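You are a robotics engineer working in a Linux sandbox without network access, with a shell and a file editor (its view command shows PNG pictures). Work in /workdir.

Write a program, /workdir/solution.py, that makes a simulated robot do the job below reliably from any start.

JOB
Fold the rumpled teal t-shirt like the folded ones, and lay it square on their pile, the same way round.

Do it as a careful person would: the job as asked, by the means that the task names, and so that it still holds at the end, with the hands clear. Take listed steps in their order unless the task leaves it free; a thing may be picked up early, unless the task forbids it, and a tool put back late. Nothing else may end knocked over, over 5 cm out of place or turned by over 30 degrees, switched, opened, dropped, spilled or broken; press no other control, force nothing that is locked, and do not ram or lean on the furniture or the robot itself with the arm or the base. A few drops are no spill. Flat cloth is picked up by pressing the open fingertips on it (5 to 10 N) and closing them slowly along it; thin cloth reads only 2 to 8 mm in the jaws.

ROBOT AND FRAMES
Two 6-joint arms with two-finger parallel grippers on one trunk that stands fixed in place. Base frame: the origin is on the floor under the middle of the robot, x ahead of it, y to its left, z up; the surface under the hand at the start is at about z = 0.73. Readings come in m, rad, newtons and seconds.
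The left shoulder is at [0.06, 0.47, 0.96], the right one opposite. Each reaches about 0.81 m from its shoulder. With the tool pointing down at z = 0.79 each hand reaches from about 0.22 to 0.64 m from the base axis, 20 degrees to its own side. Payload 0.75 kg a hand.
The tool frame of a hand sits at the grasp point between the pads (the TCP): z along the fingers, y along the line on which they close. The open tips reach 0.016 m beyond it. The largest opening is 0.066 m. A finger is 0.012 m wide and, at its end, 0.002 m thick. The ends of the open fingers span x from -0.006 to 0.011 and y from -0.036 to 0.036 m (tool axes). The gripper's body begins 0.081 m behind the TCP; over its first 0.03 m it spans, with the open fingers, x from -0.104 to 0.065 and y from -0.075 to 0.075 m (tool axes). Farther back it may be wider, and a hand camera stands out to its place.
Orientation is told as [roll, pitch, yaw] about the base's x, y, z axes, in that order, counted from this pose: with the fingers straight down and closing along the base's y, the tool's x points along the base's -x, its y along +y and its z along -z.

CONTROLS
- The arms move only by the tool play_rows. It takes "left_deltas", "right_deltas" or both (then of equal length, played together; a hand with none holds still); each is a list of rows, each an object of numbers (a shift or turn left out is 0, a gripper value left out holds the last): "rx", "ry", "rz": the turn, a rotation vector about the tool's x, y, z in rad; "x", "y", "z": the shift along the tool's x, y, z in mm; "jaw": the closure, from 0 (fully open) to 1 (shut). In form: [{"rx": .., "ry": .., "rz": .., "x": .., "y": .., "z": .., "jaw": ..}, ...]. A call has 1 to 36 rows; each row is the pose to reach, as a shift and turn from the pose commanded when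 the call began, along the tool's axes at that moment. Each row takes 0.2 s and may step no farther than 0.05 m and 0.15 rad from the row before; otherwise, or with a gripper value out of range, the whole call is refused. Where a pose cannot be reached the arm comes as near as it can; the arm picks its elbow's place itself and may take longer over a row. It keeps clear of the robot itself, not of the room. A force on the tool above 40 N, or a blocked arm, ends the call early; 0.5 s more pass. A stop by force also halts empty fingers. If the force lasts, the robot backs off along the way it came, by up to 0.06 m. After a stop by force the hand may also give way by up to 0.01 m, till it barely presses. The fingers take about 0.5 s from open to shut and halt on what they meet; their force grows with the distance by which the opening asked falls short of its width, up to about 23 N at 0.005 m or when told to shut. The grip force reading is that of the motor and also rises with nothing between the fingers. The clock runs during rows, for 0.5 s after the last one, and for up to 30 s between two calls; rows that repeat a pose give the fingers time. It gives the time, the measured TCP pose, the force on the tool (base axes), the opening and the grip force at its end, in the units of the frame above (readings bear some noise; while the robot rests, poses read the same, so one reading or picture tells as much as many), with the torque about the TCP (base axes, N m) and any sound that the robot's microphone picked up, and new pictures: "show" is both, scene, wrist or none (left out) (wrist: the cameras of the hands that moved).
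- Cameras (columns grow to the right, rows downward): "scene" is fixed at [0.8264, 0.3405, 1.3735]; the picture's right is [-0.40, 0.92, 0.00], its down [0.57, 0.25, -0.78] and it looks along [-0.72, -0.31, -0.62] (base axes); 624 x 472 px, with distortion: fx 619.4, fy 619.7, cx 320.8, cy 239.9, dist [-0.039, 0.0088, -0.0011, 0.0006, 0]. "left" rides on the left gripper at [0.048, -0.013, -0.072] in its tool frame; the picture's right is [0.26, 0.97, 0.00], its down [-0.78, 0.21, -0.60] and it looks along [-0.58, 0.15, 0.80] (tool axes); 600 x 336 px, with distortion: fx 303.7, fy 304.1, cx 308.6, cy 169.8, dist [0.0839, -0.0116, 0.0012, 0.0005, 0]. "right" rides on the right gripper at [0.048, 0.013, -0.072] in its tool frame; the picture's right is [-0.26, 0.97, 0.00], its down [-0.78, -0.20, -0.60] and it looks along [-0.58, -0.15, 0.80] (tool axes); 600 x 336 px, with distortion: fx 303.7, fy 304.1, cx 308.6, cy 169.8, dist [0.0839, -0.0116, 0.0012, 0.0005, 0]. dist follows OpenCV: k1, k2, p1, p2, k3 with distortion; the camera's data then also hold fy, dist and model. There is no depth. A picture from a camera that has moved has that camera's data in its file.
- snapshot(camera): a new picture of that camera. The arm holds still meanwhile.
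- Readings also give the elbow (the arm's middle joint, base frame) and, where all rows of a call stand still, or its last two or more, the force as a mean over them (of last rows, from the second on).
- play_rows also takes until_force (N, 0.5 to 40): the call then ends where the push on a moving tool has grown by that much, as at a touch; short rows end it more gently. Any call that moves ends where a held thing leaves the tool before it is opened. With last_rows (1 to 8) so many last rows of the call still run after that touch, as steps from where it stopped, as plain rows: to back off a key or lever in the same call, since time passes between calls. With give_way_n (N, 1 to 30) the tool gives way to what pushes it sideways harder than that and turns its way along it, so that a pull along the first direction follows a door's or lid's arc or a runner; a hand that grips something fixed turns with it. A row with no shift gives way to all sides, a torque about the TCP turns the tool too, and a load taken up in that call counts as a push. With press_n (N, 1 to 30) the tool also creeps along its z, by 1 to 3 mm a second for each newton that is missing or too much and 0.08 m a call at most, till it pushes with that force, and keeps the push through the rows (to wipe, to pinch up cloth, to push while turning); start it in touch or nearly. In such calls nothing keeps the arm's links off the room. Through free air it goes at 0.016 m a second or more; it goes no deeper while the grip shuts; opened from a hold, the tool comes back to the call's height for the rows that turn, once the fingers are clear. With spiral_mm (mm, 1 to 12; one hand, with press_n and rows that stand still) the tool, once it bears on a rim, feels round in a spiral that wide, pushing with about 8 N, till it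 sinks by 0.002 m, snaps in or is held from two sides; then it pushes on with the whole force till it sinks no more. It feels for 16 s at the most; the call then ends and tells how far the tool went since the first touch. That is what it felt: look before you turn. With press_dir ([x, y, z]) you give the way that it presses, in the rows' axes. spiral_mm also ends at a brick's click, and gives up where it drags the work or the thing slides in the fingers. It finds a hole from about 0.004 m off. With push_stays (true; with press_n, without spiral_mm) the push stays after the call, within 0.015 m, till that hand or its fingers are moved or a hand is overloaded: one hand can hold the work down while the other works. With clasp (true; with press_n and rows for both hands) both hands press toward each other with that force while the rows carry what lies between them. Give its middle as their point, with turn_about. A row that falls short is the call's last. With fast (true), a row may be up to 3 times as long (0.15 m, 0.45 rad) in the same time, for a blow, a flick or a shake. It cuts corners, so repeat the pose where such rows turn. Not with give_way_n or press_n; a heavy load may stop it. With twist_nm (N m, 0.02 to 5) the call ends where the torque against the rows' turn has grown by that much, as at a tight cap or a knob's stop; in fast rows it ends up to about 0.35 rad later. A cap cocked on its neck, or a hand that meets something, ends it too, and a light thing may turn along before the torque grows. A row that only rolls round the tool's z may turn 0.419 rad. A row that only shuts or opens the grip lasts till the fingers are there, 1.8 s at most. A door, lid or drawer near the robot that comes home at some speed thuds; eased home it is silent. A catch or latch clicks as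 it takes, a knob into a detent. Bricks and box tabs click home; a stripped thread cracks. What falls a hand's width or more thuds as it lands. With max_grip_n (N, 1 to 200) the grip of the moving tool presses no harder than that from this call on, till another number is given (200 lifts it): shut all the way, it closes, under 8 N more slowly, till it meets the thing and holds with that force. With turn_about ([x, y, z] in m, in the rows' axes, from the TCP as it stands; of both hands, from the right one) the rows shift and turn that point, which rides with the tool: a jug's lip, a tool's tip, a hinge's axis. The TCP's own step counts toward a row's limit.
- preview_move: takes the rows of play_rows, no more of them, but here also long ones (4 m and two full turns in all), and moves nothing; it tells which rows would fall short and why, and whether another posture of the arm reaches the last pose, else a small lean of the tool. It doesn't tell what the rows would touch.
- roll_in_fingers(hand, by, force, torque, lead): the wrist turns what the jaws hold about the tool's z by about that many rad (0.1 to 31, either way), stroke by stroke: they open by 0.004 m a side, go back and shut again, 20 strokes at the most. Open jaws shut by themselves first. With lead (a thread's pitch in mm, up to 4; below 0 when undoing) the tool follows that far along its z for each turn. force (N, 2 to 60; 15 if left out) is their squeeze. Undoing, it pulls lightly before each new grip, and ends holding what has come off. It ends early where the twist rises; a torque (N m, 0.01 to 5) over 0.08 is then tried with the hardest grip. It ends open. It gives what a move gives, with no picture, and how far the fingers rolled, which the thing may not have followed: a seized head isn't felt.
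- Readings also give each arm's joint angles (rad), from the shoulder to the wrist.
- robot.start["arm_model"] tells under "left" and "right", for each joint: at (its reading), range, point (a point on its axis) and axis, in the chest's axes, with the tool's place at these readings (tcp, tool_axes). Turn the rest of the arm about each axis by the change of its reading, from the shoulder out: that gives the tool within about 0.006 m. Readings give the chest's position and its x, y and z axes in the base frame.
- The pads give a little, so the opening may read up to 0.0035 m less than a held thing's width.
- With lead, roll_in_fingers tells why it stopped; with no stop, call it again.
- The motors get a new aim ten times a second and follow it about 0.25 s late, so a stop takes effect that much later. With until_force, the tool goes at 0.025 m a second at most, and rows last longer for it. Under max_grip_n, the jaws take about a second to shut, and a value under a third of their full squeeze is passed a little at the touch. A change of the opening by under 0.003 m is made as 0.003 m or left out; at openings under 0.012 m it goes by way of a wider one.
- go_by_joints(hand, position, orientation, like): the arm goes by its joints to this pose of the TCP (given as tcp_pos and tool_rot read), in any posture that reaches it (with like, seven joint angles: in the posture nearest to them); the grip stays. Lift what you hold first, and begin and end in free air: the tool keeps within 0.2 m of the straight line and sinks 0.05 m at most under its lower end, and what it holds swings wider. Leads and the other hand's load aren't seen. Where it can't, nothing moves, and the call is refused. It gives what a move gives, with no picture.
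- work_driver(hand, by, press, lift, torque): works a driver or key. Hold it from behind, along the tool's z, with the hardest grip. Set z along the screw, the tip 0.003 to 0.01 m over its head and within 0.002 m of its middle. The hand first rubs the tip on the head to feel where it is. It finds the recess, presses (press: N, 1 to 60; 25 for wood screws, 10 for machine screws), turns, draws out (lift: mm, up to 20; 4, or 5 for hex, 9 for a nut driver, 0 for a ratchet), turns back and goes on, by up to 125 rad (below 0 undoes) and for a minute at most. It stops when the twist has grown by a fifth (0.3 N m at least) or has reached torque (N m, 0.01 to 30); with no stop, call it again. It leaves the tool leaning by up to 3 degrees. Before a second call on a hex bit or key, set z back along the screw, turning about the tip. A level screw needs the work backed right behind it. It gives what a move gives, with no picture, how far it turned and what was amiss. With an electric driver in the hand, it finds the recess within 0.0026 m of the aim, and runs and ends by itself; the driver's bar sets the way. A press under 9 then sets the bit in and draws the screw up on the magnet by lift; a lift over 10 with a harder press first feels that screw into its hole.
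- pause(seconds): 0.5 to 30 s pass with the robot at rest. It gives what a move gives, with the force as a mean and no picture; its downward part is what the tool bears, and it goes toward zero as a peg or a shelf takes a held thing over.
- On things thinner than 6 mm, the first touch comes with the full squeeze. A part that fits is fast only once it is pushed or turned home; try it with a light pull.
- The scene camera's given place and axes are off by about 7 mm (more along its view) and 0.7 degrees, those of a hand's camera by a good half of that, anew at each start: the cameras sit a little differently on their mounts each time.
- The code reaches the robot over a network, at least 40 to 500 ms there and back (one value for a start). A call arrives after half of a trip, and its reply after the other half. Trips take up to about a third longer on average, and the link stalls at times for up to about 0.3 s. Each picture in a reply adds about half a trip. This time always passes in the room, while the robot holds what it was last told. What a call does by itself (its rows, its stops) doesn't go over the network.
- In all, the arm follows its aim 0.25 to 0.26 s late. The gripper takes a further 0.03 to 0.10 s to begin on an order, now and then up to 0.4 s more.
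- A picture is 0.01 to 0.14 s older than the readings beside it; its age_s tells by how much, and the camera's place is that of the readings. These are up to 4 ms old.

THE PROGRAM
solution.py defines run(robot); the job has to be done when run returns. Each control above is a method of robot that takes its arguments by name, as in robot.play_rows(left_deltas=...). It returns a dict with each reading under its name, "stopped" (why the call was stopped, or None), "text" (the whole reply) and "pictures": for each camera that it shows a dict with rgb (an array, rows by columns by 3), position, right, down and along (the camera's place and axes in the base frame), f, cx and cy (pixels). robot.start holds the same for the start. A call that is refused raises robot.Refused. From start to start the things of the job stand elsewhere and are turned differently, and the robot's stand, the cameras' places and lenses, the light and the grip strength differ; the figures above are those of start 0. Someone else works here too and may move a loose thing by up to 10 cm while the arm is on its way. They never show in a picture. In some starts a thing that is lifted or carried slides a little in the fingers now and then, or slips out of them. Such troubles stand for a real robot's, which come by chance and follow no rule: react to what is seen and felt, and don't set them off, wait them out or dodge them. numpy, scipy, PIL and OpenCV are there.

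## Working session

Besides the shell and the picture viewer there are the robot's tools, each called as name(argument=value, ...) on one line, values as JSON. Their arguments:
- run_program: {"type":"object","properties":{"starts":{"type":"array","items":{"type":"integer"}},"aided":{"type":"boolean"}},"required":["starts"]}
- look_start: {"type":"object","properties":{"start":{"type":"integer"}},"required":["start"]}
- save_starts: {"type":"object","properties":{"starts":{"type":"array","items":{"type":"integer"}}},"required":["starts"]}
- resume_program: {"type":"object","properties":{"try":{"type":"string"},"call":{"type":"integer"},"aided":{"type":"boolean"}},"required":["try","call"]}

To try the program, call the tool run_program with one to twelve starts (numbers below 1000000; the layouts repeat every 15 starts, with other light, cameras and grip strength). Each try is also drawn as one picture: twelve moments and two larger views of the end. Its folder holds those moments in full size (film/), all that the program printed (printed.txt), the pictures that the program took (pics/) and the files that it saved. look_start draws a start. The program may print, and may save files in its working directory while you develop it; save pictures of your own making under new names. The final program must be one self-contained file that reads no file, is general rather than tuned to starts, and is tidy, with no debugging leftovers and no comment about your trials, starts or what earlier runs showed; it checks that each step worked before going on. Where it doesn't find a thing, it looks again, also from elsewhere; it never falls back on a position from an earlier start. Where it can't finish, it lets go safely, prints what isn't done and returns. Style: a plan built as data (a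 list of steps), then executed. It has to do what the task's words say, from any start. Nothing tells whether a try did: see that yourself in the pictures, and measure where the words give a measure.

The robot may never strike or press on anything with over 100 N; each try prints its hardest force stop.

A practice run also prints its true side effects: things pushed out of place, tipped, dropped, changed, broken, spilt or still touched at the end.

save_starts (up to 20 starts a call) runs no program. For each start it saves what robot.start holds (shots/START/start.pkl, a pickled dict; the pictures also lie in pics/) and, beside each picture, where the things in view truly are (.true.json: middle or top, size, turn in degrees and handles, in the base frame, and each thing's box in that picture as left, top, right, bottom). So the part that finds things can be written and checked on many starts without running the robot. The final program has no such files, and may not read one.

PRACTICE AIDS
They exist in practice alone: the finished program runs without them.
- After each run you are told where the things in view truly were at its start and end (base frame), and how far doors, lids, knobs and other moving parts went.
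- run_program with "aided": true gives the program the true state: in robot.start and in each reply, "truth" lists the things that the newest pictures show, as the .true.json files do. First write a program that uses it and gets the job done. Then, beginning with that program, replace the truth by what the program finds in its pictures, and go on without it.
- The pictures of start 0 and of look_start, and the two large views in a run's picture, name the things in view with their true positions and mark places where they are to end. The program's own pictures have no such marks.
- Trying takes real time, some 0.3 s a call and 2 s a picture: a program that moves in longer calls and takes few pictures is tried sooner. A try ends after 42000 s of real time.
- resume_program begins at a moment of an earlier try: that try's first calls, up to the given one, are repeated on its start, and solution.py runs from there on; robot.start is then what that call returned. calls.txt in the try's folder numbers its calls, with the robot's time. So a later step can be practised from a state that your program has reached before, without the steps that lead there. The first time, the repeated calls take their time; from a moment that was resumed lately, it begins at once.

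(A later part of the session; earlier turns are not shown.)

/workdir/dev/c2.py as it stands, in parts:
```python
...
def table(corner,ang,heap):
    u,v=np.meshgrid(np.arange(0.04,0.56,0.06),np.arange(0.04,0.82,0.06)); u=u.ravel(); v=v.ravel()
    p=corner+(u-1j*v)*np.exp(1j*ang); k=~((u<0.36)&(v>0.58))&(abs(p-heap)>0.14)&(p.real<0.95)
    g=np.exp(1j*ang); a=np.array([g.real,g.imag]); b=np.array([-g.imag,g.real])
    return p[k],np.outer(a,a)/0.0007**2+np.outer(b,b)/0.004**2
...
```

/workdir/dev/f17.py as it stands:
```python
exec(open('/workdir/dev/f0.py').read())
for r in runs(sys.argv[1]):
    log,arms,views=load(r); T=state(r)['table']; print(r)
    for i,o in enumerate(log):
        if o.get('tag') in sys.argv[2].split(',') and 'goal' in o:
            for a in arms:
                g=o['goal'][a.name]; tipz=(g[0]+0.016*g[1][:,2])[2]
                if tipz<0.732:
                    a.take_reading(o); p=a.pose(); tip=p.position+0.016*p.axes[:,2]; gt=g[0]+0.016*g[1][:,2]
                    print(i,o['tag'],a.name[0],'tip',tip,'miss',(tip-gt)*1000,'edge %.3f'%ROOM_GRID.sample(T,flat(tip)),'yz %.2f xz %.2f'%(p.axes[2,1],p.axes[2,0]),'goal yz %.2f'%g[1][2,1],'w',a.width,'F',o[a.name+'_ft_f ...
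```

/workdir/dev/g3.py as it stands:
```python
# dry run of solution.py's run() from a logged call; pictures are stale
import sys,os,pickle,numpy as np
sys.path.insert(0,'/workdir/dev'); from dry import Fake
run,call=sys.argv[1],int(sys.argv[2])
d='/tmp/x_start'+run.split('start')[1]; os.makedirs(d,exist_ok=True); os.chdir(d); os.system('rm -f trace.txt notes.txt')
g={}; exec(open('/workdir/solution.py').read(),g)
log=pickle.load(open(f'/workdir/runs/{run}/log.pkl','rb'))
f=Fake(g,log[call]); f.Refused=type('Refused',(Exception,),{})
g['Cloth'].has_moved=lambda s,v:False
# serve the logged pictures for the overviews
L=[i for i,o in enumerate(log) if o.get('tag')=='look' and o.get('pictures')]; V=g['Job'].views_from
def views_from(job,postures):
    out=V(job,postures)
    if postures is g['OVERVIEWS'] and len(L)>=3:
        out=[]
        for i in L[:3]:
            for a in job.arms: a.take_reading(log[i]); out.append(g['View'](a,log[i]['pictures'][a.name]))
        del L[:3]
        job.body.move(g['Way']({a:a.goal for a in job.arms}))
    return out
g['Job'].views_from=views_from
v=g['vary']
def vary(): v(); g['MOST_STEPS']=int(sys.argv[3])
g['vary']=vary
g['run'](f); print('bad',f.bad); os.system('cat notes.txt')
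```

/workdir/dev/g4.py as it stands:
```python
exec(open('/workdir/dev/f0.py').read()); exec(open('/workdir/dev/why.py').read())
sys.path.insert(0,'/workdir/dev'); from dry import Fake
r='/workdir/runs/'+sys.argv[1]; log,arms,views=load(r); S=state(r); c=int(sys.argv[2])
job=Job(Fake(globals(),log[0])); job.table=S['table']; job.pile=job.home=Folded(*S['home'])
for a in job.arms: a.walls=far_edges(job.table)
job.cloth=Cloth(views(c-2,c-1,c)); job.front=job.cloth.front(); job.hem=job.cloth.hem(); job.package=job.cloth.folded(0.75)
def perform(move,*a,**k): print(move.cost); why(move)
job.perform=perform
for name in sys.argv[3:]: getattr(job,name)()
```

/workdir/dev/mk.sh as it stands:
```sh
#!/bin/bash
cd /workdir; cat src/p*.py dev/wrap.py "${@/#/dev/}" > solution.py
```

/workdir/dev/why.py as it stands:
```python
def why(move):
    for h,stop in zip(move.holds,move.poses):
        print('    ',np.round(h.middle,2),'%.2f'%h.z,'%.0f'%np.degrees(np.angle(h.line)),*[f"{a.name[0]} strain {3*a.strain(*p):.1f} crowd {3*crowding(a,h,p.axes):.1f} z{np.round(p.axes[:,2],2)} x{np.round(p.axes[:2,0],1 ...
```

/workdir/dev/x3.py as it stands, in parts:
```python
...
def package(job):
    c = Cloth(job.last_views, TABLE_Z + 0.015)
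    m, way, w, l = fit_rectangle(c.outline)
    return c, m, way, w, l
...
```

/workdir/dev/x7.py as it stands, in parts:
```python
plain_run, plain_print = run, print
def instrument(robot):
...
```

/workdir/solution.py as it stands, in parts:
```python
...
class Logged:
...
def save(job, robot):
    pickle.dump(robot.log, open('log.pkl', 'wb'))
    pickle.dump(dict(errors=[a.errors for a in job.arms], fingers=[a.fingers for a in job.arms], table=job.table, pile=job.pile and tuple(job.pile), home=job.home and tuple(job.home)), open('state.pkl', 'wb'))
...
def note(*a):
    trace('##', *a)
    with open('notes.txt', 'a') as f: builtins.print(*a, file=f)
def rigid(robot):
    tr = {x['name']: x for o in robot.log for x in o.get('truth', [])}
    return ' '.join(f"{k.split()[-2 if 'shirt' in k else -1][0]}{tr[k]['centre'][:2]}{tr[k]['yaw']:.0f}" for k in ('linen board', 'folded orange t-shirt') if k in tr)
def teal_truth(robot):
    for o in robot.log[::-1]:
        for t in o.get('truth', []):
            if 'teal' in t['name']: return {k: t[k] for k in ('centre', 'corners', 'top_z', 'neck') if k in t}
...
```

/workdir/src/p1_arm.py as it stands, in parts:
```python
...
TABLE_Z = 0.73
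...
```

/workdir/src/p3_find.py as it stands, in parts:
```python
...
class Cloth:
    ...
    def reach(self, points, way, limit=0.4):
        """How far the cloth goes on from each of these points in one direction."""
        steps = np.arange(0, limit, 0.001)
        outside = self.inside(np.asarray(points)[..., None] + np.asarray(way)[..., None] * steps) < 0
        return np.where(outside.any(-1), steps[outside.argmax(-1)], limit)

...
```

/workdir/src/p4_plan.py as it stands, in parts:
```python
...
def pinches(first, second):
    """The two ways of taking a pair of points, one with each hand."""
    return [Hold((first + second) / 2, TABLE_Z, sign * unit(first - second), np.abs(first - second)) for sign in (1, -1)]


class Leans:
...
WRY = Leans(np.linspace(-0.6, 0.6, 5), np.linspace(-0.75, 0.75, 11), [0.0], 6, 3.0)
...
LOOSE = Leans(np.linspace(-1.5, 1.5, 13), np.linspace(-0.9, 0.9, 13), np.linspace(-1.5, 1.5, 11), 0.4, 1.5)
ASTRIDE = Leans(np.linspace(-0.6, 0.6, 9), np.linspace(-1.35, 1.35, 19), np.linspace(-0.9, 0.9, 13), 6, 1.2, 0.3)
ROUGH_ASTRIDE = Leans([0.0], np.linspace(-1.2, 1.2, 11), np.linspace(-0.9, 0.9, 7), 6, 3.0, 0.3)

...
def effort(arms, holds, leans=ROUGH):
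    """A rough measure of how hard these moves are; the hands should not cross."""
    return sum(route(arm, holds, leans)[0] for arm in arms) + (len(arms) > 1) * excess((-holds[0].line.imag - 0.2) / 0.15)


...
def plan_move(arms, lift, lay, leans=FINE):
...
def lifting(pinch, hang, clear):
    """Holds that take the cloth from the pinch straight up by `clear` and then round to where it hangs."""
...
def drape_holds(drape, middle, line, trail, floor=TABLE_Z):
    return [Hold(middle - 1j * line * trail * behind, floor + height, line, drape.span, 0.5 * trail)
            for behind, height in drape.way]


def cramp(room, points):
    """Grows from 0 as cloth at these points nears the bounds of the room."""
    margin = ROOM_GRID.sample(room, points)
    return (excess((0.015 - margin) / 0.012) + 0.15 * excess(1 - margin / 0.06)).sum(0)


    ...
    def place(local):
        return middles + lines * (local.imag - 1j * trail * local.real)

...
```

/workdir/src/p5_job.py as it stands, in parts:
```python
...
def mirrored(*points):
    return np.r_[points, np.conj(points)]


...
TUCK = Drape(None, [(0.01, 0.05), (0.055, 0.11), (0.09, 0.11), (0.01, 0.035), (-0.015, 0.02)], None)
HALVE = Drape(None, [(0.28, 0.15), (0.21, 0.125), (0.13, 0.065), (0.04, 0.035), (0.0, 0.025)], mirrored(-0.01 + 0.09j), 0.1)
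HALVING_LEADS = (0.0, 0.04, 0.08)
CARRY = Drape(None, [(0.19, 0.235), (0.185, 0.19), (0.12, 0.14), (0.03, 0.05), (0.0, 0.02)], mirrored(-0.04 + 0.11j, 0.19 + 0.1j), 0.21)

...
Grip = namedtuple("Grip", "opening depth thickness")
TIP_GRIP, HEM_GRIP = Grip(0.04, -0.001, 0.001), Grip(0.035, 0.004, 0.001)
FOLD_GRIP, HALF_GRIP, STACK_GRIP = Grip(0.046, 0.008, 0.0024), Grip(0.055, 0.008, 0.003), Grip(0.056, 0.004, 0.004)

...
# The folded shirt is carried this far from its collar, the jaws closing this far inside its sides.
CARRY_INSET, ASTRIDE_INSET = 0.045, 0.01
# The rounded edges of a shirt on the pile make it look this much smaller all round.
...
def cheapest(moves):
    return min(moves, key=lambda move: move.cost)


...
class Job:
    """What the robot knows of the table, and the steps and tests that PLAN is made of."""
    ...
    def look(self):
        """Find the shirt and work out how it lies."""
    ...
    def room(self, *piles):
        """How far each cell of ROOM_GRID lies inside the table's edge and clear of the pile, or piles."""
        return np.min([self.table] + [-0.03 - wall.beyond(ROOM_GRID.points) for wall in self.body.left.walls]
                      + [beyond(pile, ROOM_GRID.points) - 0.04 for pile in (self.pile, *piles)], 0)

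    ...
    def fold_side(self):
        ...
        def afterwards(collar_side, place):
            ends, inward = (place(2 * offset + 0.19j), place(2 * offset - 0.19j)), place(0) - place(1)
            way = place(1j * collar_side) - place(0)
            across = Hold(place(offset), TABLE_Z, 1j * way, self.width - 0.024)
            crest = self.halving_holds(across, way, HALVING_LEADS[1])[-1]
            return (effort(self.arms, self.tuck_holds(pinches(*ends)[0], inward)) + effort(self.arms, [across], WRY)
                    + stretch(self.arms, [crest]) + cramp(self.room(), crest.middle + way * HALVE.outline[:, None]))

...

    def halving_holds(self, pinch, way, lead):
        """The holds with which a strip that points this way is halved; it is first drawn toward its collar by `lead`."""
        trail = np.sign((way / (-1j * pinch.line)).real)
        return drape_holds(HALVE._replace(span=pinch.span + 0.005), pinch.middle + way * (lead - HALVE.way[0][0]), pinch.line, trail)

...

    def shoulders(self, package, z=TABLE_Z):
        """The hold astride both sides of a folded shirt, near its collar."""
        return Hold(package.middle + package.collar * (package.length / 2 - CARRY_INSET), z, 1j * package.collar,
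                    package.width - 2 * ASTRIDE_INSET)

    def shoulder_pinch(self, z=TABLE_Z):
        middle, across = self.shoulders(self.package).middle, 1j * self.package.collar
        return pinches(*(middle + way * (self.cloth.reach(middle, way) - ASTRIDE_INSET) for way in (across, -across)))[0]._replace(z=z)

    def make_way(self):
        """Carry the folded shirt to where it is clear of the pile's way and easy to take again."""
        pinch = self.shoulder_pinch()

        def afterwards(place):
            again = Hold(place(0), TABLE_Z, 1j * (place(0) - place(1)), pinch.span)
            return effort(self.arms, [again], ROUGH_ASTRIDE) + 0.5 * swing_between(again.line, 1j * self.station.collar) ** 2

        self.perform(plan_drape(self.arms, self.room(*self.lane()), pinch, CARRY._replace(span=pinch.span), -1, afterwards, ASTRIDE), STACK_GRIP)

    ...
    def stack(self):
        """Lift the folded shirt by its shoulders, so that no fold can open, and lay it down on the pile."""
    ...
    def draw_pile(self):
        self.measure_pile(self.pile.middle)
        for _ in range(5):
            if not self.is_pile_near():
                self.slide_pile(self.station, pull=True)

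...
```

```bash
cd /workdir; sed -i 's/{3\*crowding(a,h,p.axes):.1f}/{3*crowding(a,h,p.axes)[0]:.1f}/' dev/why.py; python dev/g4.py 020_start113 41 halve; python dev/g4.py 020_start111 41 halve;  python dev/g4.py 020_start107 41 halve; python dev/g4.py 020_start116 32 fold_side
```

```text
37.72867148943795
     (0.42+0.08j) 0.73 14 l strain 0.2 crowd 0.0 z[-0.14 -0.06 -0.99] x[-0.9 -0.4] | r strain 0.0 crowd 0.0 z[ 0.43 -0.02 -0.9 ] x[-0.9  0.1] | gap 0.163
     (0.42+0.08j) 0.83 14 l strain 0.0 crowd 0.0 z[-0.08 -0.19 -0.98] x[-0.9 -0.4] | r strain 0.0 crowd 0.0 z[ 0.43 -0.02 -0.9 ] x[-0.9  0.1] | gap 0.163
     (0.42+0.06j) 0.83 14 l strain 0.0 crowd 0.0 z[-0.02 -0.33 -0.94] x[-0.9 -0.4] | r strain 0.0 crowd 0.0 z[ 0.43 -0.02 -0.9 ] x[-0.9  0.1] | gap 0.164
     (0.43+0.03j) 0.85 14 l strain 0.0 crowd 0.0 z[-0.02 -0.33 -0.94] x[-0.9 -0.4] | r strain 0.0 crowd 0.0 z[ 0.43 -0.02 -0.9 ] x[-0.9  0.1] | gap 0.166
     (0.44+0j) 0.88 14 l strain 0.0 crowd 0.0 z[ 0.02 -0.58 -0.82] x[-1.  -0.2] | r strain 0.0 crowd 0.0 z[ 0.44 -0.26 -0.86] x[-0.9 -0.1] | gap 0.167
     (0.42+0.07j) 0.85 14 l strain 0.0 crowd 0.0 z[ 0.02 -0.58 -0.82] x[-1.  -0.2] | r strain 0.0 crowd 0.0 z[ 0.43 -0.02 -0.9 ] x[-0.9  0.1] | gap 0.168
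     (0.4+0.15j) 0.79 14 l strain 0.0 crowd 0.0 z[ 0.02 -0.58 -0.82] x[-1.  -0.2] | r strain 0.0 crowd 0.1 z[ 0.3   0.28 -0.91] x[-1.   0.1] | gap 0.167
     (0.38+0.24j) 0.77 14 l strain 0.0 crowd 0.0 z[ 0.02 -0.58 -0.82] x[-1.  -0.2] | r strain 0.6 crowd 0.0 z[ 0.14  0.7  -0.7 ] x[-0.8  0.5] | gap 0.167
     (0.37+0.28j) 0.76 14 l strain 0.0 crowd 0.0 z[ 0.02 -0.58 -0.82] x[-1.  -0.2] | r strain 32.5 crowd 0.0 z[ 0.14  0.82 -0.56] x[-0.8  0.4] | gap 0.168
89.60044663609655
     (0.42-0.04j) 0.73 27 l strain 77.9 crowd 0.0 z[-0.14 -0.26 -0.96] x[-0.5 -0.8] | r strain 0.0 crowd 0.0 z[ 0.43  0.01 -0.9 ] x[-0.9 -0. ] | gap 0.184
     (0.42-0.04j) 0.83 27 l strain 0.0 crowd 0.0 z[-0.02 -0.51 -0.86] x[-0.5 -0.7] | r strain 0.0 crowd 0.0 z[ 0.32  0.26 -0.91] x[-0.9  0.1] | gap 0.185
     (0.43-0.07j) 0.83 27 l strain 0.0 crowd 0.0 z[ 0.11 -0.57 -0.81] x[-0.5 -0.7] | r strain 0.0 crowd 0.0 z[ 0.43  0.01 -0.9 ] x[-0.9 -0. ] | gap 0.185
     (0.44-0.09j) 0.85 27 l strain 0.0 crowd 0.0 z[ 0.06 -0.73 -0.68] x[-0.6 -0.6] | r strain 0.0 crowd 0.0 z[ 0.43  0.01 -0.9 ] x[-0.9 -0. ] | gap 0.188
     (0.45-0.11j) 0.88 27 l strain 0.0 crowd 0.0 z[ 0.18 -0.78 -0.6 ] x[-0.6 -0.6] | r strain 0.0 crowd 0.0 z[ 0.58 -0.2  -0.79] x[-0.8 -0.1] | gap 0.189
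     (0.42-0.05j) 0.85 27 l strain 0.0 crowd 0.0 z[ 0.11 -0.57 -0.81] x[-0.5 -0.7] | r strain 0.0 crowd 0.0 z[ 0.58 -0.2  -0.79] x[-0.8 -0.1] | gap 0.188
     (0.38+0.02j) 0.79 27 l strain 0.0 crowd 0.0 z[-0.02 -0.51 -0.86] x[-0.5 -0.7] | r strain 0.0 crowd 0.0 z[ 0.18  0.28 -0.94] x[-1.   0.1] | gap 0.188
     (0.34+0.1j) 0.77 27 l strain 0.0 crowd 0.0 z[-0.02 -0.51 -0.86] x[-0.5 -0.7] | r strain 0.1 crowd 0.0 z[-0.19  0.71 -0.68] x[-0.8  0.3] | gap 0.186
     (0.32+0.14j) 0.76 27 l strain 0.0 crowd 0.0 z[-0.02 -0.51 -0.86] x[-0.5 -0.7] | r strain 2.2 crowd 0.4 z[-0.28  0.61 -0.74] x[-0.8  0.3] | gap 0.184
27.73645895897656
     (0.41-0.08j) 0.73 167 l strain 0.0 crowd 0.0 z[ 0.37 -0.22 -0.9 ] x[-0.8  0.5] | r strain 0.0 crowd 0.0 z[-0.13  0.08 -0.99] x[-0.9  0.5] | gap 0.169
     (0.41-0.08j) 0.83 167 l strain 0.0 crowd 0.0 z[ 0.37 -0.22 -0.9 ] x[-0.8  0.5] | r strain 0.0 crowd 0.0 z[-0.05  0.2  -0.98] x[-0.9  0.5] | gap 0.168
     (0.42-0.05j) 0.83 167 l strain 0.0 crowd 0.0 z[ 0.48  0.17 -0.86] x[-0.7  0.6] | r strain 0.0 crowd 0.0 z[-0.05  0.2  -0.98] x[-0.9  0.5] | gap 0.170
     (0.42-0.02j) 0.85 167 l strain 0.0 crowd 0.0 z[ 0.48  0.17 -0.86] x[-0.7  0.6] | r strain 0.0 crowd 0.0 z[-0.08  0.5  -0.86] x[-0.9  0.4] | gap 0.173
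     (0.43+0j) 0.88 167 l strain 0.0 crowd 0.0 z[ 0.48  0.17 -0.86] x[-0.7  0.6] | r strain 0.0 crowd 0.0 z[-0.01  0.61 -0.79] x[-0.9  0.4] | gap 0.174
     (0.41-0.07j) 0.85 167 l strain 0.0 crowd 0.0 z[ 0.41  0.05 -0.91] x[-0.7  0.6] | r strain 0.0 crowd 0.0 z[-0.01  0.61 -0.79] x[-0.9  0.4] | gap 0.174
     (0.4-0.14j) 0.79 167 l strain 0.0 crowd 0.0 z[ 0.34 -0.3  -0.89] x[-0.8  0.3] | r strain 0.0 crowd 0.0 z[-0.01  0.61 -0.79] x[-0.9  0.4] | gap 0.174
     (0.37-0.23j) 0.77 167 l strain 1.3 crowd 0.2 z[ 0.12 -0.66 -0.74] x[-0.6  0.5] | r strain 0.0 crowd 0.0 z[-0.01  0.61 -0.79] x[-0.9  0.4] | gap 0.173
     (0.37-0.27j) 0.76 167 l strain 21.8 crowd 0.2 z[ 0.13 -0.79 -0.6 ] x[-0.8  0.3] | r strain 0.0 crowd 0.0 z[-0.01  0.61 -0.79] x[-0.9  0.4] | gap 0.174
44.28285740404845
     (0.47-0.1j) 0.73 -177 l strain 16.9 crowd 0.0 z[ 0.13 -0.08 -0.99] x[-0.8  0.5] | r strain 2.9 crowd 0.0 z[ 0.6   0.33 -0.73] x[-0.6 -0.4] | gap 0.212
     (0.47-0.1j) 0.79 -177 l strain 0.0 crowd 0.0 z[-0.03 -0.33 -0.94] x[-0.8  0.5] | r strain 0.0 crowd 0.0 z[ 0.6   0.33 -0.73] x[-0.6 -0.4] | gap 0.230
     (0.52-0.04j) 0.91 163 l strain 0.0 crowd 0.0 z[ 0.12  0.09 -0.99] x[-0.6  0.8] | r strain 0.0 crowd 0.0 z[ 0.75  0.3  -0.59] x[-0.6 -0. ] | gap 0.259
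     (0.57+0.02j) 0.98 143 l strain 0.0 crowd 0.0 z[ 0.28  0.09 -0.96] x[-0.3  0.9] | r strain 0.0 crowd 0.0 z[ 0.9   0.2  -0.39] x[-0.4  0.4] | gap 0.304
     (0.61+0.07j) 1.03 122 l strain 0.0 crowd 0.0 z[ 0.44  0.12 -0.89] x[0. 1.] | r strain 0.0 crowd 0.0 z[ 1.    0.07 -0.06] x[-0.1  0.8] | gap 0.344
     (0.66+0.13j) 1.08 102 l strain 0.0 crowd 0.0 z[ 0.45 -0.04 -0.89] x[0.4 0.9] | r strain 0.0 crowd 0.0 z[ 0.98  0.17 -0.06] x[-0.2  0.8] | gap 0.399
     (0.5+0.1j) 0.91 102 l strain 0.0 crowd 0.0 z[ 0.45 -0.04 -0.89] x[0.4 0.9] | r strain 0.0 crowd 0.0 z[ 0.71 -0.46 -0.54] x[-0.   0.7] | gap 0.295
     (0.38+0.07j) 0.78 102 l strain 0.0 crowd 0.0 z[ 0.14 -0.06 -0.99] x[0.4 0.9] | r strain 0.0 crowd 0.0 z[ 0.42 -0.54 -0.73] x[-0.4  0.6] | gap 0.282
     (0.34+0.06j) 0.75 102 l strain 0.0 crowd 0.0 z[-0.06 -0.14 -0.99] x[0.4 0.9] | r strain 0.0 crowd 0.0 z[ 0.42 -0.54 -0.73] x[-0.4  0.6] | gap 0.292
```

```bash
cd /workdir; cat > /tmp/ed3.py <<'E'
import sys,re; sys.path.insert(0,'/workdir/dev'); from sub import sub
sub('p4_plan.py',[('13), 6, 1.2, 0.3)','13), 6, 1.2, 0.15)'),('np.linspace(-0.9, 0.9, 7), 6, 3.0, 0.3)','np.linspace(-0.75, 0.75, 6), 6, 3.0, 0.15)')])
s=open('/workdir/src/p5_job.py').read()
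a=s.index('    def halving_holds('); b=s.index('    def shoulders(')
s=s[:a]+'''    def halving_holds(self, pinch, way, gain):
        """The holds with which a strip that points this way is halved.

        Drawing it toward its collar first lets the hands end `gain` nearer.
        """
        (start, height), trail = HALVE.way[0], np.sign((way / (-1j * pinch.line)).real)
        drape = HALVE._replace(span=pinch.span + 0.005, way=[(start + HALVING_SLACK, height)] * (gain > 0) + HALVE.way)
        return drape_holds(drape, pinch.middle + way * (gain - start), pinch.line, trail)

    def astride(self, middle, way, z=TABLE_Z):
        """The ways of taking both sides of a strip that points this way."""
        sides = (middle + across * (self.cloth.reach(middle, across) - ASTRIDE_INSET) for across in (1j * way, -1j * way))
        return [pinch._replace(z=z) for pinch in pinches(*sides)]

    def halve(self):
        """Lift the strip across its middle and draw it over its lower half; both ends stay on the table."""
        front, moves = self.front, []
        for pinch in self.astride(front.place(front.length - self.length - 0.002), front.way):
            for gain in HALVING_GAINS:
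                holds = self.halving_holds(pinch, front.way, gain)
                move = plan_move(self.arms, lifting(pinch, holds[0], HALVE.clear), holds, ASTRIDE)
                moves.append(move._replace(cost=move.cost + 60 * gain + cramp(self.room(), holds[-1].middle + front.way * HALVE.outline)))
        self.perform(cheapest(moves), HALF_GRIP)

'''+s[b:]
a=s.index('    def shoulder_pinch('); b=s.index('    def make_way(')
s=s[:a]+'''    def shoulder_pinch(self, z=TABLE_Z):
        return self.astride(self.shoulders(self.package).middle, self.package.collar, z)[0]

'''+s[b:]
open('/workdir/src/p5_job.py','w').write(s)
sub('p5_job.py',[
('[(0.28, 0.15), (0.21, 0.125), (0.13, 0.065), (0.04, 0.035), (0.0, 0.025)]','[(0.255, 0.155), (0.19, 0.13), (0.115, 0.07), (0.035, 0.035), (0.0, 0.025)]'),
('HALVING_LEADS = (0.0, 0.04, 0.08)','HALVING_GAINS, HALVING_SLACK = (0.0, 0.03, 0.06), 0.065'),
('HALVING_LEADS[1]','0.0'),('effort(self.arms, [across], WRY)','effort(self.arms, [across], ROUGH_ASTRIDE)'),
('CARRY_INSET, ASTRIDE_INSET = 0.045, 0.01','CARRY_INSET, ASTRIDE_INSET = 0.052, 0.012'),
('Grip(0.055, 0.008, 0.003), Grip(0.056, 0.004, 0.004)','Grip(0.05, 0.005, 0.003), Grip(0.054, 0.004, 0.004)'),
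('[(0.19, 0.235), (0.185, 0.19), (0.12, 0.14), (0.03, 0.05), (0.0, 0.02)], mirrored(-0.04 + 0.11j, 0.19 + 0.1j), 0.21)','[(0.18, 0.23), (0.175, 0.185), (0.115, 0.135), (0.03, 0.05), (0.0, 0.02)], mirrored(-0.05 + 0.11j, 0.18 + 0.1j), 0.205)'),
])
E
python /tmp/ed3.py; python dev/g4.py 020_start111 41 halve; cat dev/x8.py | head -40
```

```text
6.882051154888678
     (0.41-0.04j) 0.73 27 l strain 0.0 crowd 0.0 z[ 0.06 -0.45 -0.89] x[ 0.4 -0.8] | r strain 0.0 crowd 0.0 z[ 0.13  0.07 -0.99] x[ 0.5 -0.9] | gap 0.175
     (0.41-0.04j) 0.83 27 l strain 0.0 crowd 0.0 z[ 0.06 -0.45 -0.89] x[ 0.4 -0.8] | r strain 0.0 crowd 0.0 z[ 0.13  0.07 -0.99] x[ 0.5 -0.9] | gap 0.175
     (0.43-0.07j) 0.83 27 l strain 0.0 crowd 0.0 z[ 0.12 -0.57 -0.82] x[ 0.4 -0.7] | r strain 0.0 crowd 0.0 z[ 0.2  -0.06 -0.98] x[ 0.5 -0.9] | gap 0.177
     (0.45-0.11j) 0.86 27 l strain 0.0 crowd 0.0 z[ 0.22 -0.76 -0.61] x[ 0.3 -0.6] | r strain 0.0 crowd 0.0 z[ 0.27 -0.19 -0.94] x[ 0.4 -0.9] | gap 0.178
     (0.47-0.15j) 0.89 27 l strain 0.0 crowd 0.0 z[ 0.29 -0.89 -0.36] x[ 0.2 -0.3] | r strain 0.0 crowd 0.0 z[ 0.33 -0.31 -0.89] x[ 0.4 -0.8] | gap 0.180
     (0.44-0.09j) 0.89 27 l strain 0.0 crowd 0.0 z[ 0.17 -0.67 -0.72] x[ 0.3 -0.7] | r strain 0.0 crowd 0.0 z[ 0.33 -0.31 -0.89] x[ 0.4 -0.8] | gap 0.180
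     (0.41-0.03j) 0.86 27 l strain 0.0 crowd 0.0 z[ 0.06 -0.45 -0.89] x[ 0.4 -0.8] | r strain 0.0 crowd 0.0 z[ 0.33 -0.31 -0.89] x[ 0.4 -0.8] | gap 0.180
     (0.38+0.04j) 0.80 27 l strain 0.0 crowd 0.0 z[ 0.06 -0.45 -0.89] x[ 0.4 -0.8] | r strain 0.0 crowd 0.0 z[ 0.07  0.2  -0.98] x[ 0.5 -0.9] | gap 0.180
     (0.34+0.11j) 0.77 27 l strain 0.0 crowd 0.0 z[ 0.06 -0.45 -0.89] x[ 0.4 -0.8] | r strain 0.0 crowd 0.0 z[-0.27  0.63 -0.72] x[ 0.4 -0.6] | gap 0.179
     (0.32+0.14j) 0.76 27 l strain 0.0 crowd 0.0 z[ 0.06 -0.45 -0.89] x[ 0.4 -0.8] | r strain 1.3 crowd 0.3 z[-0.36  0.7  -0.62] x[ 0.3 -0.6] | gap 0.179
def vary(): pass
def trial(job, robot, rng, k):
    hem = job.hem; way = unit(hem[-1] - hem[0]); inward = 1j * way; mid = (hem[0] + hem[-1]) / 2
    straddle = k % 4 == 3; rows = int(rng.choice([1, 5])); poses = {}; P = {}
    for arm in job.arms:
        depth = rng.choice([-0.001, 0.004, 0.008, 0.012]); pitch = rng.choice([0.15, 0.4, 0.7]); opening = rng.choice([0.025, 0.035, 0.05])
        p = mid + way * np.sign(way.imag) * arm.side * 0.09; p = hem[np.abs(hem - p).argmin()] + inward * (0.005 if straddle else 0.02)
        best = []
        for extra in (0, 0.15, 0.3, 0.45):
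            for f in (1, -1):
                axes = tool_axes(np.angle(-f * arm.side * way * np.sign(way.imag)), f * (pitch + extra)) if straddle else tool_axes(np.angle(f * inward), -f * (pitch + extra))
                pos = at(p, TABLE_Z + 0.008 * abs(axes[2, 0])) - FINGERTIP * axes[:, 2]
                best.append((arm.strain(pos, axes) + 3 * extra + 0.5 * (f < 0), pitch + extra, Pose(pos, axes)))
        c, pitch, poses[arm] = min(best, key=lambda t: t[0]); P[arm] = (depth, pitch, opening)
        if c > 6: raise Setback(f'trial out of reach {c}')
    body = job.body; robot.tag = 'trial'
    job.travel(shifted(poses, 0.12 * UP), 0.035)
    body.move(*[Way({a: Pose(poses[a].position + 0.075 * UP, poses[a].axes) for a in poses}, None)], )
    for a in poses: a.opening = P[a][2]
    body.move(Way(shifted(poses, 0.03 * UP), rows=3))
    for a in poses: a.settle()
    deep = {a: Pose(poses[a].position - P[a][0] * UP, poses[a].axes) for a in poses}
    body.move(Way(shifted(poses, 0.008 * UP)), Way(deep, rows=2), Way(deep), Way(deep, 0.0, rows))
    F = [robot.log[-1][a.name + '_ft_force'][2] for a in poses]; Z = [1000 * (a.pose().position[2] - poses[a].position[2]) for a in poses]; st = robot.log[-1]['stopped']
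    robot.tag = 'lifted'
    body.move(Way(shifted(poses, at(0.01 * inward, 0.065))), show='both')
    robot.log[-1]['trial'] = {a.name: dict(depth=P[a][0], pitch=P[a][1], opening=P[a][2], rows=rows, straddle=straddle, F=f, z=z, w=a.width) for a, f, z in zip(poses, F, Z)}
    note(k, robot.log[-1]['trial'], st); robot.tag = 'trial'
    down = shifted(poses, at(-0.004 * inward, 0.012))
    body.move(Way(down), Way(down, 0.03), Way(shifted(poses, 0.13 * UP)))
def run(robot):
    global FLATTEN
    robot = Logged(robot); instrument(robot); job = Job(robot); rng = np.random.default_rng(START)
    try:
        job.look(); job.shake_out(); job.look()
        for k in range(12):
            if time.time() - T0 > 50 * 60 or job.hem is None: break
            try: trial(job, robot, rng, k)
            except Setback as e: note('setback', e); job.withdraw()
            robot.tag = 'between'; job.travel({arm: posture(arm, *OVERVIEWS[-1]) for arm in job.arms}, JAW_SPAN)
```

```bash
cd /workdir; cat > dev/x9.py <<'E'
def run(robot):
    robot = Logged(robot); instrument(robot); job = Job(robot); inner = robot.play_rows
    def play(**k):
        if robot.tag in SCENE: k['show'] = 'both' if k.get('show') else 'scene'
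        return inner(**k)
    robot.play_rows = play
    try: script(job, robot)
    except Exception: note(traceback.format_exc()[-700:])
    finally: save(job, robot); note(teal_truth(robot), rigid(robot))
    plain_print(open('notes.txt').read()[-2500:])
SCENE = ('halve', 'make_way', 'stack')
E
cat > dev/y.py <<'E'
def script(job, robot):
    global HALVING_GAINS
    HALVING_GAINS = (0.0, 0.03)
    job.look(); job.halve(); job.look()
    if job.package is None: return
    job.make_way(); job.look()
    if job.package is None: return
    job.draw_pile(); job.look(); job.stack(); job.look()
E
sed -i 's/^HALVING_GAINS, HALVING_SLACK = (0.0, 0.03, 0.06)/HALVING_GAINS, HALVING_SLACK = (0.0, 0.03)/' src/p5_job.py; python dev/g4.py 020_start111 41 halve | cut -c1-150; bash dev/mk.sh x7.py x9.py y.py; python -c "import ast;ast.parse(open('solution.py').read())"; sed -n 38,46p runs/020_start111/calls.txt | cut -c1-150
```

```text
16.912732213352466
     (0.41-0.04j) 0.73 27 l strain 0.0 crowd 0.0 z[ 0.06 -0.45 -0.89] x[ 0.4 -0.8] | r strain 0.0 crowd 0.0 z[ 0.13  0.07 -0.99] x[ 0.5 -0.9] | gap 0.
     (0.41-0.04j) 0.83 27 l strain 0.0 crowd 0.0 z[ 0.06 -0.45 -0.89] x[ 0.4 -0.8] | r strain 0.0 crowd 0.0 z[ 0.13  0.07 -0.99] x[ 0.5 -0.9] | gap 0.
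     (0.43-0.06j) 0.83 27 l strain 0.0 crowd 0.0 z[ 0.12 -0.57 -0.82] x[ 0.4 -0.7] | r strain 0.0 crowd 0.0 z[ 0.2  -0.06 -0.98] x[ 0.5 -0.9] | gap 0.
     (0.44-0.09j) 0.86 27 l strain 0.0 crowd 0.0 z[ 0.17 -0.67 -0.72] x[ 0.3 -0.7] | r strain 0.0 crowd 0.0 z[ 0.27 -0.19 -0.94] x[ 0.4 -0.9] | gap 0.
     (0.46-0.12j) 0.89 27 l strain 0.0 crowd 0.0 z[ 0.22 -0.76 -0.61] x[ 0.3 -0.6] | r strain 0.0 crowd 0.0 z[ 0.33 -0.31 -0.89] x[ 0.4 -0.8] | gap 0.
     (0.43-0.06j) 0.89 27 l strain 0.0 crowd 0.0 z[ 0.12 -0.57 -0.82] x[ 0.4 -0.7] | r strain 0.0 crowd 0.0 z[ 0.33 -0.31 -0.89] x[ 0.4 -0.8] | gap 0.
     (0.4-0j) 0.86 27 l strain 0.0 crowd 0.0 z[ 0.06 -0.45 -0.89] x[ 0.4 -0.8] | r strain 0.0 crowd 0.0 z[ 0.33 -0.31 -0.89] x[ 0.4 -0.8] | gap 0.180
     (0.36+0.06j) 0.80 27 l strain 0.0 crowd 0.0 z[ 0.06 -0.45 -0.89] x[ 0.4 -0.8] | r strain 0.0 crowd 0.0 z[ 0.07  0.2  -0.98] x[ 0.5 -0.9] | gap 0.
     (0.33+0.13j) 0.77 27 l strain 0.0 crowd 0.0 z[ 0.06 -0.45 -0.89] x[ 0.4 -0.8] | r strain 0.6 crowd 0.3 z[-0.36  0.7  -0.62] x[ 0.3 -0.6] | gap 0.
     (0.31+0.16j) 0.76 27 l strain 0.0 crowd 0.0 z[ 0.06 -0.45 -0.89] x[ 0.4 -0.8] | r strain 11.7 crowd 0.3 z[-0.4   0.77 -0.5 ] x[ 0.2 -0.4] | gap 0
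38 126.8 s play_rows
39 130.0 s play_rows
40 131.9 s play_rows
41 133.7 s play_rows
42 141.8 s play_rows
43 143.2 s play_rows
44 149.8 s play_rows
45 153.7 s play_rows
46 156.2 s play_rows
```

```bash
cd /workdir; sed -i 's/^HALVING_GAINS, HALVING_SLACK = (0.0, 0.03)/HALVING_GAINS, HALVING_SLACK = (0.0, 0.03, 0.06)/' src/p5_job.py; sed -i '/HALVING_GAINS/d' dev/y.py; bash dev/mk.sh x7.py x9.py y.py; python dev/g3.py 020_start111 41 1 2>&1 | tail -12 | cut -c1-200
```

```text
Traceback (most recent call last):
  File "/workdir/dev/g3.py", line 22, in <module>
    v=g['vary']
      ~^^^^^^^^
KeyError: 'vary'
```

```bash
cd /workdir; sed -i "s/^v=g\['vary'\]/v=g.get('vary',lambda:0)/" dev/g3.py; sed -i "s/^L=\[i for i,o in enumerate(log) if o.get('tag')=='look' and o.get('pictures')\]/L=[i for i,o in enumerate(log) if o.get('tag')=='look' and o.get('pictures') and i>=call-2]/" dev/g3.py; python dev/g3.py 020_start111 41 1 2>&1 | tail -32 | cut -c1-200
```

```text
Traceback (most recent call last):
  File "<string>", line 1680, in run
  File "<string>", line 1690, in script
  File "<string>", line 1646, in outer
  File "<string>", line 1516, in draw_pile
  File "<string>", line 1646, in outer
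  File "<string>", line 1154, in measure_pile
Setback: the pile cannot be made out

{'centre': [0.429, -0.05, 0.737], 'corners': [[0.238, 0.105, 0.732], [0.437, -0.252, 0.736], [0.59, -0.18, 0.746], [0.409, 0.19, 0.74]], 'top_z': 0.756, 'neck': [0.518, -0.224, 0.732]} 
  [4] 0min A 0.080 L 0.434 half 0.093 0.100 unev 0.003 0.004 emb 0.001
    cost 6.9 [0.41-0.04j 0.32+0.14j] [27. 27.]
    grip [0.003, 0.003]
    held [0.003, 0.003]
  [14] 0min A 0.045 pkg 0.223x0.221 out 0.007
    cost 0.2 [0.54+0.01j 0.47+0.03j] [74. 84.]
    grip [0.003, 0.003]
    held [0.003, 0.003]
  [26] 0min A 0.039 pkg 0.272x0.178 out 0.016
    pile (0.372-0.516j) -1 
Traceback (most recent call last):
  File "<string>", line 1680, in run
  File "<string>", line 1690, in script
  File "<string>", line 1646, in outer
  File "<string>", line 1516, in draw_pile
  File "<string>", line 1646, in outer
  File "<string>", line 1154, in measure_pile
Setback: the pile cannot be made out

{'centre': [0.429, -0.05, 0.737], 'corners': [[0.238, 0.105, 0.732], [0.437, -0.252, 0.736], [0.59, -0.18, 0.746], [0.409, 0.19, 0.74]], 'top_z': 0.756, 'neck': [0.518, -0.224, 0.732]} 

bad 0
```

resume_program(try="020_start111", call=41, aided=true)

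```text
start 111: the program ran to its end; ended at 156 s after 10 calls; force stops 2, the hardest at 58 N; side effects: kid tee is still touched; picture: runs/021_start111/film.png
truly, at the start (base frame, m): small teal t-shirt middle [0.402, 0.015, 0.762], its own corners (two of the hem, then the upper outer ends) [[0.325, 0.035, 0.731], [0.396, 0.02, 0.731], [0.419, -0.094, 0.731], [0.373, 0.105, 0.731]], the middle of its top edge [0.475, -0.032, 0.735], 21% lying open; folded orange t-shirt middle [0.381, -0.511, 0.769], turned -91.0 degrees; folded yellow t-shirt middle [0.391, -0.509, 0.748], turned -94.0 degrees; linen board middle [0.386, -0.507, 0.734], turned -92.0 degrees
truly, at the end (base frame, m): small teal t-shirt middle [0.437, -0.047, 0.737], its own corners (two of the hem, then the upper outer ends) [[0.364, 0.16, 0.732], [0.284, 0.123, 0.732], [0.505, -0.119, 0.731], [0.529, -0.09, 0.735]], the middle of its top edge [0.52, -0.218, 0.732], 53% lying open; folded yellow t-shirt middle [0.391, -0.509, 0.748], turned -94.0 degrees; linen board middle [0.386, -0.507, 0.734], turned -92.0 degrees; folded orange t-shirt middle [0.381, -0.511, 0.769], turned -91.0 degrees; coffee mill drawer middle [0.89, 0.043, 0.944], slid to -0.0 (shut 0.0, open 0.07); coffee mill middle [0.89, 0.07, 0.982], turned 0.0 degrees
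truly, parts that move: coffee mill drawer slides from 0 (shut) to 70 (open) mm: -0 at the start, -0 to -0 on the way, -0 at the end
  [3] 22min A 0.080 L 0.433 half 0.091 0.102 unev 0.001 0.004 emb 0.000
    cost 6.5 [0.41-0.03j 0.33+0.14j] [27. 27.]
    grip [0.0036, 0.0]
py", line 1646, in outer
    try: return inner(job, *a, **k)
                ~~~~~^^^^^^^^^^^^^^
  File "solution.py", line 1430, in halve
    self.perform(cheapest(moves), HALF_GRIP)
    ~~~~~~~~~~~~^^^^^^^^^^^^^^^^^^^^^^^^^^^^
  File "solution.py", line 1646, in outer
    try: return inner(job, *a, **k)
                ~~~~~^^^^^^^^^^^^^^
  File "solution.py", line 1293, in perform
    self.pinch(move.poses[0], grip)
    ~~~~~~~~~~^^^^^^^^^^^^^^^^^^^^^
  File "solution.py", line 1646, in outer
    try: return inner(job, *a, **k)
                ~~~~~^^^^^^^^^^^^^^
  File "solution.py", line 1269, in pinch
    raise Setback("a pinch came up empty")
<run_path>.Setback: a pinch came up empty

{'centre': [0.437, -0.047, 0.737], 'corners': [[0.247, 0.101, 0.738], [0.433, -0.248, 0.737], [0.593, -0.174, 0.744], [0.416, 0.192, 0.74]], 'top_z': 0.756, 'neck': [0.52, -0.218, 0.732]} b[0.386, -0.507]-92 o[0.381, -0.511]-91
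```

```bash
cd /workdir; cut -c1-330 runs/021_start111/trace.txt | head -30; ls runs/021_start111/pics runs/021_start111/film; python dev/f17.py 021_start111 halve | cut -c1-190
```

```text
[1] look n=7 t=135.8 real=1328 l:[0.48 0.14 1.15] e=[-2.895  1.24   6.92 ] F=[-13.9, 6.5, -8.3] w=0.0656 r:[ 0.48 -0.14  1.15] e=[-0.783  0.258  7.245] F=[-15.4, -8.7, -8.9] w=0.0636 right left
[2] look n=6 t=137.7 real=1333 l:[0.4 0.3 1.2] e=[ 2.668 -3.168 -2.419] F=[15.6, -3.9, 8.1] w=0.0656 r:[ 0.4 -0.3  1.2] e=[0.935 2.25  2.716] F=[9.3, 2.6, 3.7] w=0.0636 right left
[3] look n=5 t=139.5 real=1339 l:[0.28 0.29 1.2 ] e=[-0.96  -0.336 -0.182] F=[10.0, -1.5, 6.4] w=0.0656 r:[ 0.28 -0.29  1.2 ] e=[-0.136 -2.738  3.628] F=[9.6, 1.5, 7.5] w=0.0636 right left
##   [3] 22min A 0.080 L 0.433 half 0.091 0.102 unev 0.001 0.004 emb 0.000
##     cost 6.5 [0.41-0.03j 0.33+0.14j] [27. 27.]
[4] halve n=28 t=146.7 real=1354 l:[0.489 0.011 0.888] e=[-1.183 -2.477  6.47 ] F=[-14.3, 12.3, 0.1] w=0.0507 r:[ 0.335 -0.074  0.886] e=[ 0.86   1.665 11.054] F=[1.1, 1.7, 4.1] w=0.0515 scene
[5] halve n=4 t=148.2 real=1362 l:[0.489 0.011 0.783] e=[ 2.421 -4.987 13.503] F=[3.5, -1.5, 4.5] w=0.0507 r:[ 0.335 -0.074  0.781] e=[ 2.248  4.556 13.267] F=[1.8, 3.1, 3.9] w=0.0515 scene right left
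[6] halve n=5 t=150.0 real=1383 l:[0.489 0.011 0.743] e=[  1.666 -10.606  18.494] F=[-5.0, 2.2, 2.7] w=0.0037 r:[ 0.335 -0.074  0.741] e=[ 5.08   4.997 22.91 ] F=[2.6, 1.6, 0.3] w=0.0418 stopped:stopped in row 5 (right hand): the force on the tool passed its limit at 57 N (the readings are from after the stop); the commanded pos
[7] halve n=1 t=151.1 real=1403 l:[0.488 0.005 0.748] e=[0.076 0.233 0.151] F=[10.2, -8.7, 1.2] w=0.0037 r:[ 0.338 -0.074  0.75 ] e=[-2.708 -0.01   0.121] F=[-0.7, -1.6, -1.0] w=0.0 stops so far:1, the hardest at 57 N scene
[8] halve n=5 t=153.3 real=1443 r:[ 0.335 -0.074  0.737] e=[-1.388  4.446 11.758] F=[-5.7, -8.7, 11.4] w=0.0 stops so far:1, the hardest at 57 N scene
[9] halve n=5 t=155.0 real=1476 r:[ 0.335 -0.074  0.733] e=[ 1.037  4.829 17.875] F=[5.2, 6.3, -1.5] w=0.0433 stopped:stopped in row 5 (right hand): the force on the tool passed its limit at 58 N (the readings are from after the stop); the commanded pose is now the measured one stops so far:2, the hardest at 58 N stopped in row 
[10] halve n=1 t=156.2 real=1500 r:[ 0.336 -0.07   0.75 ] e=[-2.915 -1.555 -1.2  ] F=[4.5, 6.1, -0.2] w=0.0 stops so far:2, the hardest at 58 N scene
##     grip [0.0036, 0.0]
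## py", line 1646, in outer
    try: return inner(job, *a, **k)
                ~~~~~^^^^^^^^^^^^^^
  File "solution.py", line 1430, in halve
    self.perform(cheapest(moves), HALF_GRIP)
    ~~~~~~~~~~~~^^^^^^^^^^^^^^^^^^^^^^^^^^^^
  File "solution.py", line 1646, in outer
    try: return inner(job, *a, **k)
                ~~~~~^^^^^^^^^^^^^^
  File "solution.py", line 1293, in perform
    self.pinch(move.poses[0], grip)
    ~~~~~~~~~~^^^^^^^^^^^^^^^^^^^^^
  File "solution.py", line 1646, in outer
    try: return inner(job, *a, **k)
                ~~~~~^^^^^^^^^^^^^^
  File "solution.py", line 1269, in pinch
    raise Setback("a pinch came up empty")
runs/021_start111/film:
00_0s.png
01_12s.png
02_33s.png
03_53s.png
04_66s.png
05_89s.png
06_112s.png
07_127s.png
08_147s.png
09_150s.png
10_155s.png
11_156s.png

runs/021_start111/pics:
058_left.json
058_left.png
058_right.json
058_right.png
060_left.json
060_left.png
060_right.json
060_right.png
061_left.json
061_left.png
061_right.json
061_right.png
062_left.json
062_left.png
062_right.json
062_right.png
063_scene.json
063_scene.png
064_left.json
064_left.png
064_right.json
064_right.png
064_scene.json
064_scene.png
065_scene.json
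065_scene.png
066_scene.json
066_scene.png
067_scene.json
067_scene.png
068_scene.json
068_scene.png
069_scene.json
069_scene.png
/workdir/runs/021_start111
6 halve l tip [ 0.489 -0.002  0.734] miss [-0.457 -5.763  5.14 ] edge 0.224 yz 0.13 xz 0.46 goal yz 0.13 w 0.0037 F [-5.0, 2.2, 2.7]
6 halve r tip [ 0.34  -0.073  0.735] miss [3.194 0.545 9.7  ] edge 0.176 yz -0.17 xz 0.00 goal yz -0.15 w 0.0418 F [2.6, 1.6, 0.3]
8 halve r tip [ 0.336 -0.069  0.732] miss [-0.689  4.407 11.437] edge 0.172 yz -0.16 xz -0.00 goal yz -0.15 w 0.0 F [-5.7, -8.7, 11.4]
9 halve r tip [ 0.339 -0.068  0.735] miss [ 1.472  4.945 17.552] edge 0.175 yz -0.16 xz -0.01 goal yz -0.15 w 0.0433 F [5.2, 6.3, -1.5]
```

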